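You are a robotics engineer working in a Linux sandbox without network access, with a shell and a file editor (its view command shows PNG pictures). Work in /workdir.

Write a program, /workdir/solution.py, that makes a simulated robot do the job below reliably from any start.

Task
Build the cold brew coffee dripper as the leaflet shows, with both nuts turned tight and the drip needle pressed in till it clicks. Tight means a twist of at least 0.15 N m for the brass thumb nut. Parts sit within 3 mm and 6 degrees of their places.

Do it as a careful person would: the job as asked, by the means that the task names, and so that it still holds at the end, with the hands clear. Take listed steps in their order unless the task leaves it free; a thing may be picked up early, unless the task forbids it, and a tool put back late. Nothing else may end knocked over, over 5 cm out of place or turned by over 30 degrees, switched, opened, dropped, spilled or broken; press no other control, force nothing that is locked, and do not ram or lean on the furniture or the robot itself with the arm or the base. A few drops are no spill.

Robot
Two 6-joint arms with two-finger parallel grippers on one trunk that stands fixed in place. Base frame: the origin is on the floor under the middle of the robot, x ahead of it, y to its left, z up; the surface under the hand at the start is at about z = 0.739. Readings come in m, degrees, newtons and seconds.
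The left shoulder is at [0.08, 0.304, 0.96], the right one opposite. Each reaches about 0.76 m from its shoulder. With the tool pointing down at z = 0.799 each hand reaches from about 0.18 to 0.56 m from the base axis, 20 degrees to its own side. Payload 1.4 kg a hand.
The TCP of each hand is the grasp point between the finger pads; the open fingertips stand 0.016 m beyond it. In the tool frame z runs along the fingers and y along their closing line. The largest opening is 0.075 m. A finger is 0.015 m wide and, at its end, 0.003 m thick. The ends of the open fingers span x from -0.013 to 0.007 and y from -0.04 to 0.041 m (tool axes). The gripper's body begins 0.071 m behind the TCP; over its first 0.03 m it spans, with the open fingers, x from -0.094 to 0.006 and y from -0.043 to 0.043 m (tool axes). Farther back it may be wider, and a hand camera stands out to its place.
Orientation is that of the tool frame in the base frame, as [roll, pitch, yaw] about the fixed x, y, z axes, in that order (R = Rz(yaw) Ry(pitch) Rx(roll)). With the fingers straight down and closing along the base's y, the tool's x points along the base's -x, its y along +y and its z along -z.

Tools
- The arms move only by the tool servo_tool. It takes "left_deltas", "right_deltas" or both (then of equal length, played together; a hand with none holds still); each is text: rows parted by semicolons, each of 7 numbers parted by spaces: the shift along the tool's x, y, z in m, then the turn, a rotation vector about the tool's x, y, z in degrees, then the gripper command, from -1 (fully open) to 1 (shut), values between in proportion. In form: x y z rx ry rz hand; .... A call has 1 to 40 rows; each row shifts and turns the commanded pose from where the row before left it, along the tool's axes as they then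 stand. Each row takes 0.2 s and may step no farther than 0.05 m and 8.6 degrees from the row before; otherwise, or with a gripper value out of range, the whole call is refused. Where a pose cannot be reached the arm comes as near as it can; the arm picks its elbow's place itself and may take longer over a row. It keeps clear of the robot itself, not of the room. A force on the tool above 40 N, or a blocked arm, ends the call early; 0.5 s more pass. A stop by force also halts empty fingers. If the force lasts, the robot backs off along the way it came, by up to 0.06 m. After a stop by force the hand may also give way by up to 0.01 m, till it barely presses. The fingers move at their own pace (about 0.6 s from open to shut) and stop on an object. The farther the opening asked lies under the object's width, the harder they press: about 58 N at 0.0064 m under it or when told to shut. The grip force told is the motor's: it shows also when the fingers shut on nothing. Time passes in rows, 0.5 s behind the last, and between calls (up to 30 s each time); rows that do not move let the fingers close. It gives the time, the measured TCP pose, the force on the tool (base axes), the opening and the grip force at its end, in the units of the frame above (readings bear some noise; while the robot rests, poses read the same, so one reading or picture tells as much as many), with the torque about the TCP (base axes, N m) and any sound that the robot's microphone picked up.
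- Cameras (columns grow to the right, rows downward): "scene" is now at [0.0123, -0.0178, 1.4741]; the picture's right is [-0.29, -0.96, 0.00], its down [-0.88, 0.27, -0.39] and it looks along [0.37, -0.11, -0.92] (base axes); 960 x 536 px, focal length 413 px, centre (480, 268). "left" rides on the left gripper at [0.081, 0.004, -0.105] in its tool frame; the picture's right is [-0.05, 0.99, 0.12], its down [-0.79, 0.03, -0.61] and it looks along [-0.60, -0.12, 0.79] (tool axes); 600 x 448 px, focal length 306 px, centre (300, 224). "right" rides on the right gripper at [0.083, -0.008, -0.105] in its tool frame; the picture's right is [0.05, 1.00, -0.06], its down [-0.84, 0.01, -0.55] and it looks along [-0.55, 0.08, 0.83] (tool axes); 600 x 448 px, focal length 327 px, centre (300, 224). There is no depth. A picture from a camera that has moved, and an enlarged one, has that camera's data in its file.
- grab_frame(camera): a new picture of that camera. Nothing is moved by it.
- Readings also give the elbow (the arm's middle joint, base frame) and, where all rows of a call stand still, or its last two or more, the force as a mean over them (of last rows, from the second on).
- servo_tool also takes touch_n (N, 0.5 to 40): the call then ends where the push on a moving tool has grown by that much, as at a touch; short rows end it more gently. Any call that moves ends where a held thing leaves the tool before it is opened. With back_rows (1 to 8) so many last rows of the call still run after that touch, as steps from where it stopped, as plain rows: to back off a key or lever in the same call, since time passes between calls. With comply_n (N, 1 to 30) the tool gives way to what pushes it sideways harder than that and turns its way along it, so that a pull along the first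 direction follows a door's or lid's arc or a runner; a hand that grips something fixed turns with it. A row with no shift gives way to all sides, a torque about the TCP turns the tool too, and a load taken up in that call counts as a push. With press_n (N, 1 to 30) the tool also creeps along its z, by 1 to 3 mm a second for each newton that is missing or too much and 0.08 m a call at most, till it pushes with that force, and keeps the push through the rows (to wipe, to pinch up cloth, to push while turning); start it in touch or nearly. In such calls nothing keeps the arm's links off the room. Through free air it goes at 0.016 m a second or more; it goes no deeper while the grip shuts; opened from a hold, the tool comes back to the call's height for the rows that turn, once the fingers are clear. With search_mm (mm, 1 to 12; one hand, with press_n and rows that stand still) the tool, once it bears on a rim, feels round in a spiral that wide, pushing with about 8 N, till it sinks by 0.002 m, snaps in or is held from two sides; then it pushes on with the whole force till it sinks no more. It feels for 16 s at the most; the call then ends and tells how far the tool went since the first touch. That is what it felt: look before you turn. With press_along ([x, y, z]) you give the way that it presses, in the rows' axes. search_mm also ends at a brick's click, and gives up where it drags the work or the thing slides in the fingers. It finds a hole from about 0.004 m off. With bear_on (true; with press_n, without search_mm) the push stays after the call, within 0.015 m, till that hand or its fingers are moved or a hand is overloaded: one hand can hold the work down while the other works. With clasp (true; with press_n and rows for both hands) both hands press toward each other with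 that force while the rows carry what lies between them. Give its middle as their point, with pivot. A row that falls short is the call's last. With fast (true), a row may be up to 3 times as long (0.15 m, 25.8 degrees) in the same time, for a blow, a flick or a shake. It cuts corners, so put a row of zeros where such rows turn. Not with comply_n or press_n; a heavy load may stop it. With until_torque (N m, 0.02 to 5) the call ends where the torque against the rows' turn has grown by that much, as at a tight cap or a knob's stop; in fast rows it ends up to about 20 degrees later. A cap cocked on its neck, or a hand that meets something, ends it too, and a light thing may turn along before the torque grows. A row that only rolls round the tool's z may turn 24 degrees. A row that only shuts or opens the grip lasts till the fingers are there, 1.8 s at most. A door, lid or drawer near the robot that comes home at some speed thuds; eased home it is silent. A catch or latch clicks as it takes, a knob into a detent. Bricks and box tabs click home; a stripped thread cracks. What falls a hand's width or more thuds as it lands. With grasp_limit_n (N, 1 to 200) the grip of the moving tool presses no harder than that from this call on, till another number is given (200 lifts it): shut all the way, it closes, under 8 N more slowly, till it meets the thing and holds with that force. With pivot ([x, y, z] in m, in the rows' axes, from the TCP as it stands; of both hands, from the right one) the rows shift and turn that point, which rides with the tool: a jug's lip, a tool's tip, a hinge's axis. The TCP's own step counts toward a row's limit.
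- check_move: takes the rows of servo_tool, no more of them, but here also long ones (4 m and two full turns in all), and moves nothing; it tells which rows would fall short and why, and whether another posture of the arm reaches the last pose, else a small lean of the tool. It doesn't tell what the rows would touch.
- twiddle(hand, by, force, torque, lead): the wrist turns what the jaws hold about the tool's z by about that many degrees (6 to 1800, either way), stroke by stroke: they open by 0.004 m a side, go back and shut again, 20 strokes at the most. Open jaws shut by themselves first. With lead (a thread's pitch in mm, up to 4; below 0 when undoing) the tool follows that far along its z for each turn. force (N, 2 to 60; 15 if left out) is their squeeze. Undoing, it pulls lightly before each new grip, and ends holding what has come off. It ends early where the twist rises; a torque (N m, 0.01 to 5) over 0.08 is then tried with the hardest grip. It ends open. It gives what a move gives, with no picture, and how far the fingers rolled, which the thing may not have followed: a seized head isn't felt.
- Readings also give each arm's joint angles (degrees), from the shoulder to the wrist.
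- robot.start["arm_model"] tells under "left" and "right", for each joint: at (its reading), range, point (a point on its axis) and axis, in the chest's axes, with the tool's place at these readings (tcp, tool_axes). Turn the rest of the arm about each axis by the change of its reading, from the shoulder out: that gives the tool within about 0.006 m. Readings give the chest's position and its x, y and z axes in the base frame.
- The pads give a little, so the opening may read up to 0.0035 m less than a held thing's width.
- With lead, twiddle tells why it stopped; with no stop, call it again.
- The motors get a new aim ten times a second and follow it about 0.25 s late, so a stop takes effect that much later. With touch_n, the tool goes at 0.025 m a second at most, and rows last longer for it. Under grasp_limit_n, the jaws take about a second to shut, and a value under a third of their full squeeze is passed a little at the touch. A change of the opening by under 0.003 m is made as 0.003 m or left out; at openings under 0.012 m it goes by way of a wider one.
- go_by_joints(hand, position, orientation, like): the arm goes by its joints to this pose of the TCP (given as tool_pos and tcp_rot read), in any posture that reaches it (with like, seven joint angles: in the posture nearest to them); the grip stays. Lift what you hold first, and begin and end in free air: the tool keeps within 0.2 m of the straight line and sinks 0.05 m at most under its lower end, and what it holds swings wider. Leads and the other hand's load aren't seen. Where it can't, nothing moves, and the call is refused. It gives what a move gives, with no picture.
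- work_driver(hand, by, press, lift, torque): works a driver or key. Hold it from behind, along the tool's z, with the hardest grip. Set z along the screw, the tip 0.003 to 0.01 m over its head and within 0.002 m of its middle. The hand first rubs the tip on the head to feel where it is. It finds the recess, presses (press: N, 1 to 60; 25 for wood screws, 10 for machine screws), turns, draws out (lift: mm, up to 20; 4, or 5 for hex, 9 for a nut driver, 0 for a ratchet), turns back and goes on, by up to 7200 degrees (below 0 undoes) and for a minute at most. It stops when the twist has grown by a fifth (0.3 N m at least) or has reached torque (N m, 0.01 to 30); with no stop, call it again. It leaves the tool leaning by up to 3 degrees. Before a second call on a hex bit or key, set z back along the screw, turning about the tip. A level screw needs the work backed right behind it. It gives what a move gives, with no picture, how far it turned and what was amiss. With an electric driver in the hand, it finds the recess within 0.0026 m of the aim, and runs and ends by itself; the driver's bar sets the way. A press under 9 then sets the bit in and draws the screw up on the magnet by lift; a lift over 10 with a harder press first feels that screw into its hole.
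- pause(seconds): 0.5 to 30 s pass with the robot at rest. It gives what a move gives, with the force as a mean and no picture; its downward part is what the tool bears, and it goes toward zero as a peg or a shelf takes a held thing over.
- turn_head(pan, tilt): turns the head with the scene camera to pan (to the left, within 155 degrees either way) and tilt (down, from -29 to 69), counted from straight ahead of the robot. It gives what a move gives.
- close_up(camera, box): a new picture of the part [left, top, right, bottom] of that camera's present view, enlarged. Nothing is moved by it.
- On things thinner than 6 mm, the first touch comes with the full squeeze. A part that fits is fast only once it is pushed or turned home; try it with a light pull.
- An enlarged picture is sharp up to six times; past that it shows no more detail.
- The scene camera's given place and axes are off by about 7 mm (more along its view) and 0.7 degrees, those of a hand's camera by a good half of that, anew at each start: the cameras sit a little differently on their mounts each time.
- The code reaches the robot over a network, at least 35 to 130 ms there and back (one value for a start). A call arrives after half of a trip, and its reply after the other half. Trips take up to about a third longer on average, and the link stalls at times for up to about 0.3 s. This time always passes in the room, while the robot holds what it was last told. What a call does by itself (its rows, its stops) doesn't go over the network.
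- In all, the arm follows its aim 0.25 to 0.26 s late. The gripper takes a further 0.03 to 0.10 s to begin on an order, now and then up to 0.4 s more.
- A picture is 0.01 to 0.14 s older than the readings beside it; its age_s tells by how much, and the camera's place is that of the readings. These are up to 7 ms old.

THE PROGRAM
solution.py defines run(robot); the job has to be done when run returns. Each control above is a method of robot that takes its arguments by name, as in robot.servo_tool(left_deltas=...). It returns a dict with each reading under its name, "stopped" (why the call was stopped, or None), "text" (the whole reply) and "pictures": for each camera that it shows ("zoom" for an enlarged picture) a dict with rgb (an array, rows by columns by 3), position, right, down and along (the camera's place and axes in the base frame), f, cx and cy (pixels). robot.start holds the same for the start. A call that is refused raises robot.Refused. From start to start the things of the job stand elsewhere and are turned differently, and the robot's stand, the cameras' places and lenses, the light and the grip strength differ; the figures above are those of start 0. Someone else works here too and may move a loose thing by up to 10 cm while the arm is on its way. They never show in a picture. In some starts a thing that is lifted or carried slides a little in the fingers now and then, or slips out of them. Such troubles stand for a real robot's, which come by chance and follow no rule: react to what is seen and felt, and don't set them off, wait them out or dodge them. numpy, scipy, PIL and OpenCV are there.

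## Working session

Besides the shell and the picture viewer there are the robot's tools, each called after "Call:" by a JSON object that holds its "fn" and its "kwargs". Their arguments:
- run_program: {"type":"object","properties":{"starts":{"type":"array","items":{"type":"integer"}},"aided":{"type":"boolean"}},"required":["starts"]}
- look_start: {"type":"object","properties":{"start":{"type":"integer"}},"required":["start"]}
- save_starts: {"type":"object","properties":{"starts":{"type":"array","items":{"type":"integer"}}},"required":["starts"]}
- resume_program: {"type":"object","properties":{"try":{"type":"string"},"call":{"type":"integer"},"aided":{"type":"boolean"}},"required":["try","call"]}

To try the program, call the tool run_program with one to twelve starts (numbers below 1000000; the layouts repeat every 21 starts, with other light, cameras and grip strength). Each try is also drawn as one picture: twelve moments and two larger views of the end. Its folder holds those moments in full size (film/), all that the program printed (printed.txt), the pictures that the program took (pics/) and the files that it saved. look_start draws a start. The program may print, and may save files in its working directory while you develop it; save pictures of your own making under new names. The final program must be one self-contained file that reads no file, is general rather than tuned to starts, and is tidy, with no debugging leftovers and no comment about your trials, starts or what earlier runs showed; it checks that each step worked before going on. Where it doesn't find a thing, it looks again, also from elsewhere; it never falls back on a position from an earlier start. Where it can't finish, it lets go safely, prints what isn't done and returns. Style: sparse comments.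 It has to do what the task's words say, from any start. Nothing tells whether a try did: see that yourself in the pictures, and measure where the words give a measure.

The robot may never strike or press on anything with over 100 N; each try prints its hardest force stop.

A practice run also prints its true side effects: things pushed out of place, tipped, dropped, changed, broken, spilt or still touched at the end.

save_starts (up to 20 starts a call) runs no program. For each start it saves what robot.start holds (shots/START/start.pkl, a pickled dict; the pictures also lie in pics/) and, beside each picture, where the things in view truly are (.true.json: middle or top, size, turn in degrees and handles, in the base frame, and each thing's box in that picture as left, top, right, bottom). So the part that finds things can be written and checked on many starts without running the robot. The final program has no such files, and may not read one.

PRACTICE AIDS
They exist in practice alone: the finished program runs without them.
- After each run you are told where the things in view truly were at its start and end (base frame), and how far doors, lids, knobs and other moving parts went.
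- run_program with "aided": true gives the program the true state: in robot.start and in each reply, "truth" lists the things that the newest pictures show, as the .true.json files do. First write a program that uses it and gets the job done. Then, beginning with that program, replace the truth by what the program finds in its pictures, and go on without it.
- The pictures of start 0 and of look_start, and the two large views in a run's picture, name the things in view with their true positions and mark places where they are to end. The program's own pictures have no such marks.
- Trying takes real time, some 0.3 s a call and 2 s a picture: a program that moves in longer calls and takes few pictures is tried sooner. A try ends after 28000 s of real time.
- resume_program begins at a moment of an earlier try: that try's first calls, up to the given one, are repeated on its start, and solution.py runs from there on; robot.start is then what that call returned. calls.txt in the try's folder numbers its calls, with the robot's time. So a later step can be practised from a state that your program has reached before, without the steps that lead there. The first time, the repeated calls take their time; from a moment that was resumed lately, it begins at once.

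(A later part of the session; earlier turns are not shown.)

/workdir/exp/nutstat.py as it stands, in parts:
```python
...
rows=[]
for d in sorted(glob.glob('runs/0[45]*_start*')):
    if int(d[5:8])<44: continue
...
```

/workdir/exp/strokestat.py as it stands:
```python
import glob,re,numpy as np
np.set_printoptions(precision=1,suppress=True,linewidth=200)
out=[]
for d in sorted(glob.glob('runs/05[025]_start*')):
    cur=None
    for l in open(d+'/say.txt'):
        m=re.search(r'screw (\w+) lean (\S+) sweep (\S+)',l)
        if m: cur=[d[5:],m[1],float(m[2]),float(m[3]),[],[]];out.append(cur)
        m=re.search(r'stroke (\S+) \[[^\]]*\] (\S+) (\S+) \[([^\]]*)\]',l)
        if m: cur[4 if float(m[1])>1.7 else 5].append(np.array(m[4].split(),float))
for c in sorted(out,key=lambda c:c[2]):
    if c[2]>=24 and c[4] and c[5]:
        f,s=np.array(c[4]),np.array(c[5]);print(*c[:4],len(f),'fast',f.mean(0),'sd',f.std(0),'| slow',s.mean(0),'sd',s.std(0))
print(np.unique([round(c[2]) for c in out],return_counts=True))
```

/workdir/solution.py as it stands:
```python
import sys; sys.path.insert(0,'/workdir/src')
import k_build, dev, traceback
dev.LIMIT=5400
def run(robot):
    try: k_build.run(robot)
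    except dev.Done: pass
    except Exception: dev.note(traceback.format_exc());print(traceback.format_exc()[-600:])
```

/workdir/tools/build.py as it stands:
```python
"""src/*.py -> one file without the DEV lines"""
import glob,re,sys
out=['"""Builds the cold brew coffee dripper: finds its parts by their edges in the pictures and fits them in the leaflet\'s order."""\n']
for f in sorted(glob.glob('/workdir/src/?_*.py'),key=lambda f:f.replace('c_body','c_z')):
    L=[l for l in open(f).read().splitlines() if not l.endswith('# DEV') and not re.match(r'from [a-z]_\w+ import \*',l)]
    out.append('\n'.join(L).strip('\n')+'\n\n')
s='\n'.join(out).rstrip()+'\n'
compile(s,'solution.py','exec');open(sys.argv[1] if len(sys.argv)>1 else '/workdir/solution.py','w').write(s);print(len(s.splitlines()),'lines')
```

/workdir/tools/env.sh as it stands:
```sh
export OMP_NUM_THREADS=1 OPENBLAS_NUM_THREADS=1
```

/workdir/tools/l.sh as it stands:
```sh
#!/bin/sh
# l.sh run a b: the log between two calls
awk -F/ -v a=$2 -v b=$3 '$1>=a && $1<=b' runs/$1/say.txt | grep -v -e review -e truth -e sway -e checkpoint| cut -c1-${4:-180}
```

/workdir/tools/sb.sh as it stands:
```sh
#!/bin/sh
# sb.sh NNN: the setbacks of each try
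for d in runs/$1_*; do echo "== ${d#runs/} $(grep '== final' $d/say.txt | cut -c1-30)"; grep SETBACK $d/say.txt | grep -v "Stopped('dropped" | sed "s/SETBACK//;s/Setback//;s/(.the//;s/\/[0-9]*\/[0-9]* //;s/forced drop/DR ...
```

```bash
cd /workdir && . tools/env.sh && tools/sb.sh 059; sed -i "s#runs/0\[45\]\*_start\*#runs/059_start*#" exp/nutstat.py; python exp/nutstat.py -v | cut -c1-130; sed -i "s#runs/05\[025\]_start\*#runs/059_start*#" exp/strokestat.py; python exp/strokestat.py
```

```text
== 059_start484 693/1189/2485 == final 17 real
100 something is in the hands way|205 shelf shifted|284 dish shifted|379 nut has been moved|592 Stoppedstopped in row 6 left hand: the h|
== 059_start525 597/1028/2199 == final 17 real

== 059_start531 771/1375/3089 == final 17 real
219 amber isnt to be seen|
== 059_start532 835/1395/3122 == final 17 real
406 something is in the hands way|435 shelf gone|450 shelf has been moved|
== 059_start540 579/940/1956 == final 17 real 

== 059_start543 824/1353/3359 == final 17 real
566 nut isnt between the fingers|
== 059_start549 622/1069/2335 == final 17 real

== 059_start553 797/1329/3010 == final 17 real
147 long shifted|406 Stoppedstopped in row 8 left hand: the h|420 shelf has been moved|562 nut isnt between the fingers|
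== 059_start555 649/1155/2471 == final 17 real

== 059_start557 641/1084/2450 == final 17 real

== 059_start562 630/1145/2379 == final 17 real

== 059_start566 724/1233/2829 == final 17 real
83 funnel has been moved|
059_start484 12 l ok  sc 17 los 78 [ 0.2 -0.2  6.9] [-0.7 -0.6  1.4] [ 0.2 -0.6 -0.3] Fz 2.2 3.4
059_start484 13 r ok  sc 0 los 71 [-0.8  0.1  7.6] [0.9 0.2 3.5] [ 0.9  0.3 -0.1] Fz 2.4 4.0
059_start525 12 r ok  sc 28 los 48 [0.8 0.2 9.2] [-0.3  0.4  2.2] [ 0.2  0.2 -0.5] Fz -1.6 4.7
059_start525 13 r ok  sc 0 los 57 [0.  0.2 8.8] [0.3 0.  2.1] [ 1.5  0.1 -0.6] Fz 1.8 4.0
059_start531 12 l ok  sc 28 los 59 [-0.4 -0.2  9.8] [-0.5  0.1  2.6] [-0.4  0.   0.7] Fz 0.6 6.6
059_start531 13 l ok  sc 27 los 77 [ 0.  -0.1  9.3] [ 0.7 -0.2  1.8] [ 1.2 -0.3  1.1] Fz 4.6 5.4
059_start532 12 l ok  sc 20 los 75 [ 0.3 -0.3  9. ] [ 0.7 -0.3  0.9] [ 1.6 -0.2  0.3] Fz 3.2 4.0
059_start532 13 r ok  sc 5 los 73 [0.  0.1 9.6] [ 0.5 -0.6  0.8] [ 1.6 -0.6  0.2] Fz 3.4 4.4
059_start540 12 l ok  sc 21 los 61 [-0.4  1.  11.1] [ 0.  -0.5  2.4] [-0.1 -0.4 -0.2] Fz 3.2 1.9
059_start540 13 r ok  sc 0 los 60 [ 0.4 -0.3  8.5] [-0.6 -0.3  0.7] [-0.2  0.1 -0.3] Fz 3.6 3.7
059_start543 12 l ok  sc 30 los 71 [-0.2 -0.   7.4] [ 0.6 -0.9  1.4] [ 0.7 -1.2  0.9] Fz 3.4 5.0
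059_start543 13 l ok  sc 26 los 51 [-0.  -0.8  7.9] [-0.6 -1.   1.1] [-0.6 -0.9  1.1] Fz 3.3 3.9
059_start549 12 l ok  sc 24 los 44 [-0.1  0.1  8.7] [ 0.8 -0.   0.8] [ 1.  -0.1  0.3] Fz 1.5 4.4
059_start549 13 l caught  sc 24 los 66 [-0.2  0.7  5.5] [ 3.  -0.7  0.9] [ 7.1 -0.9  0.5] Fz 4.6 5.9
059_start553 12 r caught  sc 22 los 74 [0.1 0.4 9. ] [0.7 0.5 2.2] [2.7 0.7 3.1] Fz 3.3 -2.2
059_start553 13 r ok  sc 0 los 74 [-0.2 -0.3  8.6] [ 0.2 -0.7  0.2] [nan nan nan] Fz 3.1 nan
059_start555 12 r ok  sc 0 los 79 [-0.8 -0.4  9.7] [-0.5 -0.3  0.8] [ 0.4  0.  -0.7] Fz 3.9 3.8
059_start555 13 l ok  sc 28 los 73 [-0.2  0.6  8.7] [-0.9  0.7  0.9] [ 0.1  0.7 -0.6] Fz 1.4 5.1
059_start557 12 r ok  sc 29 los 53 [ 0.6 -0.1  9.1] [-0.2 -0.1  1.7] [0.1 0.1 1.3] Fz -2.3 5.6
059_start557 13 r ok  sc 0 los 61 [0.1 0.1 8.6] [0.1 0.2 2.5] [2.8 0.2 1.7] Fz 4.3 7.7
059_start562 12 r ok  sc 27 los 64 [-0.8  0.5 10.1] [0.1 0.6 0.9] [0.5 0.5 0.3] Fz 2.0 3.4
059_start562 13 r ok  sc 15 los 57 [-0.8  0.4  9.1] [0.1 0.4 1.5] [0.7 0.  0.7] Fz 2.8 5.4
059_start566 12 r ok  sc 31 los 76 [ 0.4 -0.3  9.2] [ 0.8 -0.  -0. ] [nan nan nan] Fz 3.4 nan
059_start566 13 l ok  sc 27 los 66 [-0.9 -0.1 10.2] [-0.4  0.5  1.2] [0.2 0.1 0.5] Fz 3.2 5.2
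24 24
seen 17 [ 0.  24.9 64.2 -0.1  0.1  8.8  0.2 -0.1  1.4  1.  -0.1  0.6] [ 0.   4.4 10.4  0.5  0.4  1.3  0.9  0.5  0.7  1.8  0.5  0.9
unseen 7 [ 0.   0.7 67.9 -0.2 -0.1  8.8  0.1 -0.2  1.5  1.2  0.   0. ] [0.  1.7 7.9 0.4 0.2 0.7 0.5 0.3 1.1 1.  0.3 0.8]
misses seen/unseen 0 0
[-0.7 -0.6 -0.6 -0.5 -0.3 -0.3 -0.2 -0.1  0.2  0.3  0.3  0.3  0.5  0.5  0.7  0.7  0.9  1.1  1.1  1.3  1.7  3.1  nan  nan]
059_start484 left 24.0 112.0 14 fast [-0.  -0.5 -1.6] sd [0.4 0.8 0.6] | slow [-0.2 -0.8 -1.4] sd [0.3 0.2 0.3]
059_start555 left 24.0 132.0 11 fast [ 0.  -0.3 -0.9] sd [0.4 0.5 0.8] | slow [-0.1 -0.8 -0.6] sd [0.1 0.4 0.9]
059_start557 right 24.0 140.0 16 fast [-0.8  0.2 -1.3] sd [0.5 0.4 0.5] | slow [-0.2 -0.7 -1. ] sd [0. 0. 0.]
059_start531 left 31.0 116.0 18 fast [-0.5 -1.6 -0. ] sd [0.5 1.1 0.7] | slow [-0.1 -1.8 -0.4] sd [0.5 0.5 1. ]
059_start532 left 31.0 124.0 15 fast [ 0.6 -1.1 -0.5] sd [0.5 1.  0.8] | slow [-0.2 -1.3 -1.2] sd [0.2 0.6 0.6]
059_start543 left 31.0 116.0 19 fast [ 0.1 -0.7 -2.6] sd [0.4 1.  0.8] | slow [ 0.3 -1.2 -2.4] sd [0.4 0.5 0.3]
059_start553 left 31.0 124.0 14 fast [-0.1 -1.1 -0.4] sd [0.5 1.  1.2] | slow [-0.2 -1.7 -0. ] sd [0.3 0.8 0.8]
059_start562 right 31.0 104.0 18 fast [ 1.2 -0.2  0.5] sd [1.2 0.4 1. ] | slow [ 1.5 -0.2  0.4] sd [0.1 0.  0.2]
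059_start566 left 31.0 100.0 17 fast [-0.2 -0.9 -1.5] sd [0.5 1.1 1.1] | slow [-0.4 -0.4 -1.7] sd [0.5 0.6 1. ]
059_start484 left 43.0 84.0 18 fast [ 0.4 -1.4 -0.3] sd [0.6 1.2 1.6] | slow [ 1.4 -2.2  0.3] sd [0.7 1.  1.4]
059_start531 left 43.0 72.0 30 fast [ 0.6 -1.8 -0.1] sd [0.5 0.8 1.4] | slow [ 1.4 -2.4  1.3] sd [0.7 1.4 2. ]
059_start532 right 43.0 76.0 25 fast [ 1.8 -0.5  0.1] sd [1.9 0.7 2.1] | slow [ 2.6 -0.2  0.2] sd [1.6 0.3 1.8]
059_start553 right 43.0 84.0 22 fast [ 1.7 -1.1  1.3] sd [1.7 0.8 2. ] | slow [ 2.8 -0.8  2.3] sd [1.8 0.4 2.2]
059_start555 left 43.0 92.0 15 fast [ 1.3 -2.6  0.7] sd [0.6 0.8 1.4] | slow [ 1.5 -2.3  1.1] sd [0.6 0.7 1.5]
059_start543 left 48.0 76.0 28 fast [ 0.2 -3.  -0.5] sd [0.9 1.1 1.7] | slow [ 0.9 -3.3 -0.2] sd [0.5 1.2 1.8]
059_start566 left 48.0 76.0 24 fast [-0.5 -2.2  0.8] sd [0.9 1.2 2. ] | slow [-0.1 -2.2  1.5] sd [1.3 0.6 1.7]
(array([ 0, 16, 24, 31, 43, 48]), array([2, 6, 3, 6, 6, 3]))
```

```bash
cd /workdir && for d in runs/059_*; do echo "${d#runs/} $(awk '/screw/{if(t)printf "%s | ",t; t=""; n=0} /tighten/{n++; t=$3" "$4" "$5" "$6" "$7" n"n} END{print t}' $d/say.txt) snap: $(grep -c 'SOUND.*snap' $d/say.txt)"; grep truth $d/say.txt | tail -1 | grep -o "nut [^;]*;\|dish [^;]*;\|needle [^;]*;\|funnel [^;]*;" | tr '\n' ' '; echo; done
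```

```text
059_start484 0.272 [-0.02 -0.06 0.34] 133 n8 | 0.312 [0.12 0.1 0.4 ] n6 snap: 1
nut [72.  0.] [234.3 250. ] t0; dish [ 1. -1.] [183.3 200.9] t0; funnel [ 0. -1.] [ 92.6 115.7] t0; 
059_start525 0.292 [0.07 -0.05 0.34] 150 n12 | 0.308 [0.03 -0.04 0.35] 156 n8 snap: 1
nut [-73.   1.] [234.2 250.3] t0; dish [ 1. -1.] [184.  202.1] t0; funnel [-2. -1.] [ 93.  115.5] t0; 
059_start531 0.29 [-0.05 -0.02 0.34] 152 n6 | 0.313 [0.03 -0.19 0.41] 122 n9 snap: 1
nut [-73.  -0.] [235.1 251.2] t0; dish [-2.  1.] [184.8 202.8] t0; funnel [0. 0.] [ 92.9 116.6] t0; 
059_start532 0.276 [0.13 0.01 0.37] -162 n12 | 0.281 [-0.04 -0.14 0.34] 128 n7 snap: 1
nut [-71.   0.] [234.4 251. ] t0; dish [-1.  1.] [183.3 201. ] t0; funnel [ 1. -1.] [ 92.7 115.6] t0; 
059_start540 0.282 [0.04 0.09 0.34] 122 n5 | 0.274 [-0.01 -0.06 0.33] 61.6 n6 snap: 1
nut [-71.  -1.] [234.2 250.3] t0; dish [ 1. -0.] [183.9 201. ] t0; funnel [0. 1.] [ 92.5 115.6] t0; 
059_start543 0.17 [0. -0.1 0.23] 131 n18 | 0.31 [0.07 0.04 0.42] -175 n6 | 0.281 [0.13 -0.01 0.34] 164 n12 snap: 1
nut [-72.   1.] [235.3 251.3] t0; dish [-0.  1.] [185.  202.1] t0; funnel [ 1. -1.] [ 93.  116.6] t0; 
059_start549 0.286 [0.17 -0.18 0.35] 102 n10 | 0.283 [-0.03 0.05 0.35] -127 n5 snap: 1
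nut [71.  0.] [235.3 251.3] t0; dish [ 0. -1.] [184.  202.1] t0; funnel [-2.  1.] [ 93.  116.6] t0; 
059_start553 0.306 [0.01 0.17 0.41] -131 n15 | 0.286 [0.13 0.03 0.38] 154 n9 snap: 1
nut [-71.   0.] [234.4 251. ] t0; dish [0. 0.] [183.3 201. ] t0; funnel [0. 0.] [ 92.7 115.6] t0; 
059_start555 0.307 [0.01 -0.22 0.4 ] n9 | 0.298 [0. 0.02 0.39] -169 n7 snap: 1
nut [-72.   0.] [234.9 250.9] t0; dish [-1. -0.] [184.  201.9] t0; funnel [2. 1.] [ 93.4 116. ] t0; 
059_start557 0.298 [0.11 0.04 0.38] 150 n9 | 0.274 [0.01 -0.16 0.32] 93.4 n7 snap: 1
nut [-72.  -0.] [235.1 250.7] t0; dish [0. 0.] [184.4 202. ] t0; funnel [-1. -1.] [ 92.7 116.1] t0; 
059_start562 0.28 [0.1 0.09 0.34] 162 n10 | 0.272 [-0.02 -0.12 0.33] 142 n4 snap: 1
nut [-71.   0.] [234.3 251. ] t0; dish [0. 0.] [183.3 202. ] t0; funnel [0. 0.] [ 92.2 115.7] t0; 
059_start566 0.306 [0.11 -0.05 0.44] 95.9 n13 | 0.275 [-0.03 0.04 0.32] 175 n7 snap: 1
nut [71.  1.] [234.6 251.3] t0; dish [0. 1.] [184.3 202.1] t0; funnel [0. 0.] [ 93.2 116.2] t0; 
```

```bash
cd /workdir && tools/l.sh 059_start543 530 600 150 | grep -v sight | head -70; echo; tools/l.sh 059_start553 535 590 150 | grep -v sight | head -50
```

```text
531/871/2046 STOP stopped in row 11 (left hand): the torque grew by the amount asked; the commanded pose is now the measured one
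535/874/2064   tighten 0.0804 [0.01 0.08 0.14] 150
536/875/2070   tighten 0.138 [0.02 0.01 0.21] 148
537/876/2075   tighten 0.0967 [-0.02 -0.07 0.2 ] 147
538/877/2080   tighten 0.158 [0. -0.06 0.22] 146
539/878/2085   tighten 0.122 [0.05 0.04 0.19] 146
540/879/2090   tighten 0.133 [0.06 -0.05 0.2 ] 144
541/880/2095   tighten 0.131 [-0.01 -0.02 0.23] 143
542/881/2100   tighten 0.137 [0.11 0.13 0.21] 142
543/882/2105   tighten 0.137 [0.02 -0.08 0.23] 141
544/883/2111   tighten 0.133 [0.02 -0.09 0.23] 140
545/884/2116   tighten 0.163 [0.05 -0.06 0.23] 139
546/885/2121   tighten 0.164 [0.01 -0.09 0.26] 138
547/886/2126   tighten 0.132 [0.05 0.02 0.22] 137
548/887/2130   tighten 0.152 [0.06 0.01 0.23] 136
549/888/2136   tighten 0.176 [0.06 -0.03 0.25] 135
550/889/2141   tighten 0.186 [0.08 0.07 0.24] 134
551/890/2146   tighten 0.202 [0.01 -0.06 0.25] 132
552/891/2151   tighten 0.17 [0. -0.1 0.23] 131
556/895/2162   seated True [0.09 -0.13 -5.82] 0.0839
557/898/2165    settle [-0.7 0.51 -1.47] 0.408 [0. 0. 0. 0. 0. 0.]
558/900/2166    settle [0.14 0.1 0.2 ] 0.102 [-0.01 -0.07 0.06 -0.23 0.06 0.03]
559/904/2180 STOP stopped in row 3 (left hand): the held thing left the tool; the commanded pose is now the measured one
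566/909/2197   seated True [0.16 -0.24 -5.78] 0.148
566/909/2197 SETBACK Setback("the nut isn't between the fingers")
577/918/2211 screw left lean 48 sweep 76
580/927/2219   seated True [0.16 -0.18 -5.77] 0.172
581/930/2223    settle [-0.63 -1.89 -1.28] 0.209 [0. 0. 0. 0. 0. 0.]
582/932/2226    settle [-1.01 -0.11 2.75] 0.244 [-0.01 0.03 -0.24 0.14 0.13 0.08]
583/934/2228    settle [0.72 -0.1 0.93] 0.122 [-0.03 0.45 -0.6 0.29 0.04 0.14]
584/936/2238 STOP stopped in row 4 (left hand): the torque grew by the amount asked; the commanded pose is now the measured one
588/940/2250   tighten 0.0819 [0.08 0.09 0.15] -170
589/940/2254   tighten 0.16 [0.09 0.09 0.23] -171
590/942/2258   tighten 0.168 [0.06 0.11 0.26] -172
591/942/2262   tighten 0.222 [0.07 0.13 0.32] -173
592/944/2267   tighten 0.255 [0.03 0.07 0.35] -174
593/944/2271   tighten 0.31 [0.07 0.04 0.42] -175
596/946/2280   misfit 10.2 [-3.22 0.56 -0. ]
597/949/2294   back -0.12 [-0.07 -0.07 -0.08]
600/950/2302   misfit 0.413 [-0.55 0.08 -0. ]

535/826/1544   stroke 2.31 [-0.02 -0.04 0.1 ] 22.7 19.2 [2.94 -2.18 3.52]
537/832/1564   stroke 2.08 [0.07 0. 0.11] 23 20.3 [1.11 -0.69 -1.03]
539/839/1592   stroke 1.85 [0.09 0.02 0.07] 22.7 18.4 [-0.09 -0.87 -0.92]
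541/848/1623   stroke 1.61 [0.04 -0.07 0.08] 22.6 8.8 [3.86 -0.43 4.33]
543/857/1660   stroke 1.38 [0.08 -0.02 0.07] 23 12.3 [-0.7 -1.13 -1.2 ]
545/865/1692   stroke 1.15 [0.06 -0.05 0.08] 23.2 13.1 [4.44 -0.43 3.38]
547/875/1731   stroke 0.912 [0. 0.1 0.09] 23 11.9 [1.39 -1.51 -0.87]
549/884/1760   stroke 0.679 [0.01 -0.06 0.11] 22.2 12 [3.57 -0.55 4.38]
551/893/1789   stroke 0.446 [0.02 -0.04 0.07] 22.4 9.9 [4.6 -0.81 3.43]
553/901/1819   stroke 0.212 [0.04 -0.07 0.15] 23 12.5 [2.78 -0.84 2.94]
555/909/1844 STOP stopped in row 8 (right hand): the held thing left the tool; the commanded pose is now the measured one
562/915/1862   seated True [-0.03 -0.61 -5.69] 0.0625
562/915/1862 SETBACK Setback("the nut isn't between the fingers")
573/925/1876 screw right lean 43 sweep 84
576/932/1884   seated True [-0.15 -0.59 -5.55] 0.109
577/935/1886    settle [-0.34 -0.39 -1.07] 0.342 [0. 0. 0. 0. 0. 0.]
578/938/1897 STOP stopped in row 4 (right hand): the torque grew by the amount asked; the commanded pose is now the measured one
582/942/1917   tighten 0.0796 [-0.06 0.03 0.13] -116
583/943/1921   tighten 0.0708 [-0.02 0.05 0.15] -118
584/944/1925   tighten 0.117 [-0.03 0.08 0.18] -118
585/945/1930   tighten 0.121 [0. 0.07 0.21] -120
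586/946/1935   tighten 0.148 [-0.03 0.12 0.26] -121
587/947/1940   tighten 0.19 [-0.06 0.11 0.28] -122
588/948/1945   tighten 0.194 [-0.02 0.11 0.31] -123
589/949/1949   tighten 0.214 [-0.02 0.17 0.3 ] -124
590/950/1953   tighten 0.243 [0. 0.12 0.34] -125
```

```bash
cd /workdir && . tools/env.sh && python tools/build.py && python -c "import solution" && cp solution.py exp/clean_060.py && grep -n "DEV\|import dev\|note(\|open(\|truth" solution.py | head; wc -l solution.py; head -30 solution.py; diff exp/clean_056.py solution.py
```

```text
2793 lines
2793 solution.py
"""Builds the cold brew coffee dripper: finds its parts by their edges in the pictures and fits them in the leaflet's order."""

from collections import namedtuple
from contextlib import contextmanager, suppress
from copy import copy
from functools import cached_property, lru_cache, partial
from itertools import combinations, islice, product

import cv2
import numpy as np
from scipy.spatial import ConvexHull

UP = np.array([0.0, 0.0, 1.0])
DEG = np.pi / 180
MM = 0.001


# ---------------------------------------------------------------- geometry

def unit(v):
    return v / (np.linalg.norm(v, axis=-1, keepdims=True) + 1e-12)


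def norm(v):
    return float(np.linalg.norm(v))


def rot(vec):
    return cv2.Rodrigues(np.asarray(vec, float))[0]

452c452
<     'nut': Shape(Domed(12.5, 11, 16, turned((3.2, 0), (3.2, 11)))),
---
>     'nut': Shape(Domed(12.25, 11, 16.1, turned((3.2, 0), (3.2, 11)))),
2284c2284
<         self.opening = self.width + 0.018
---
>         self.opening, self.felt = self.width + 0.018, True
2322c2322,2324
<         self.arm.follow(self.arm.posture(self.arc(self.last, pace)), opening, fast=True, **options)
---
>         """Turns the nut while bearing down on it with a newton, as the post would come up with it otherwise."""
>         q = self.arm.posture(self.arc(self.last, pace))
>         self.arm.follow(q + self.arm.wind_up(q, self.nut.position), opening, fast=True, **options)
2341c2343,2344
<         if self.arm.gap < self.width - 3 * MM or self.arm.squeeze < 1:
---
>         self.felt = self.arm.gap > self.width - 3 * MM and self.arm.squeeze >= 1
>         if not self.felt:
2411c2414
<             job.confirm(arm, self.nut)
---
>             job.confirm(arm, self.nut, self.felt)
2597a2601,2606
>     def aim_off(self, arm, attempt):
>         """Where to try beside the seat; for a nut mostly along the hand camera's view, in which it is least sure."""
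>         around = 1.3 * MM * (attempt > 1) * heading(2.4 * (attempt + self.setbacks))
>         depth = unit((arm.load.position - (arm.pose() @ arm.mount)[:3, 3]) * (1, 1, 0))
>         return around / 2 + 1.7 * MM * (attempt // 2) * (-1) ** attempt * depth if arm.load.kind == 'nut' else around
> 
2617c2626,2627
<                 if offset()[2] > height + 2.8 or norm(offset()[:2] - aside[:2] / MM) > 3.5:
---
>                 on_thread = step.kind == 'nut' and offset()[2] < 0.5
>                 if on_thread or offset()[2] > height + 2.8 or norm(offset()[:2] - aside[:2] / MM) > 3.5:
2628c2638
<             for _ in range({'needle': 12, 'shelf': 1}.get(step.kind, 3)):
---
>             for _ in range({'needle': 12, 'shelf': 1, 'nut': 0}.get(step.kind, 3)):
2640c2650
<             aside = 1.3 * MM * (attempt > 1) * heading(2.4 * (attempt + self.setbacks))
---
>             aside = self.aim_off(arm, attempt)
2679,2680c2689,2690
<     def confirm(self, arm, thing):
<         """A part that was felt going home but doesn't show there counts as in its seat unless the table shows it."""
---
>     def confirm(self, arm, thing, felt=True):
>         """A part that has gone home but doesn't show there counts as in its seat unless it is found elsewhere."""
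2686c2696,2699
<         Finder(self.world, self.mosaic()).review()
---
>         if felt:
>             Finder(self.world, self.mosaic()).review()
>         else:
>             self.search()
```

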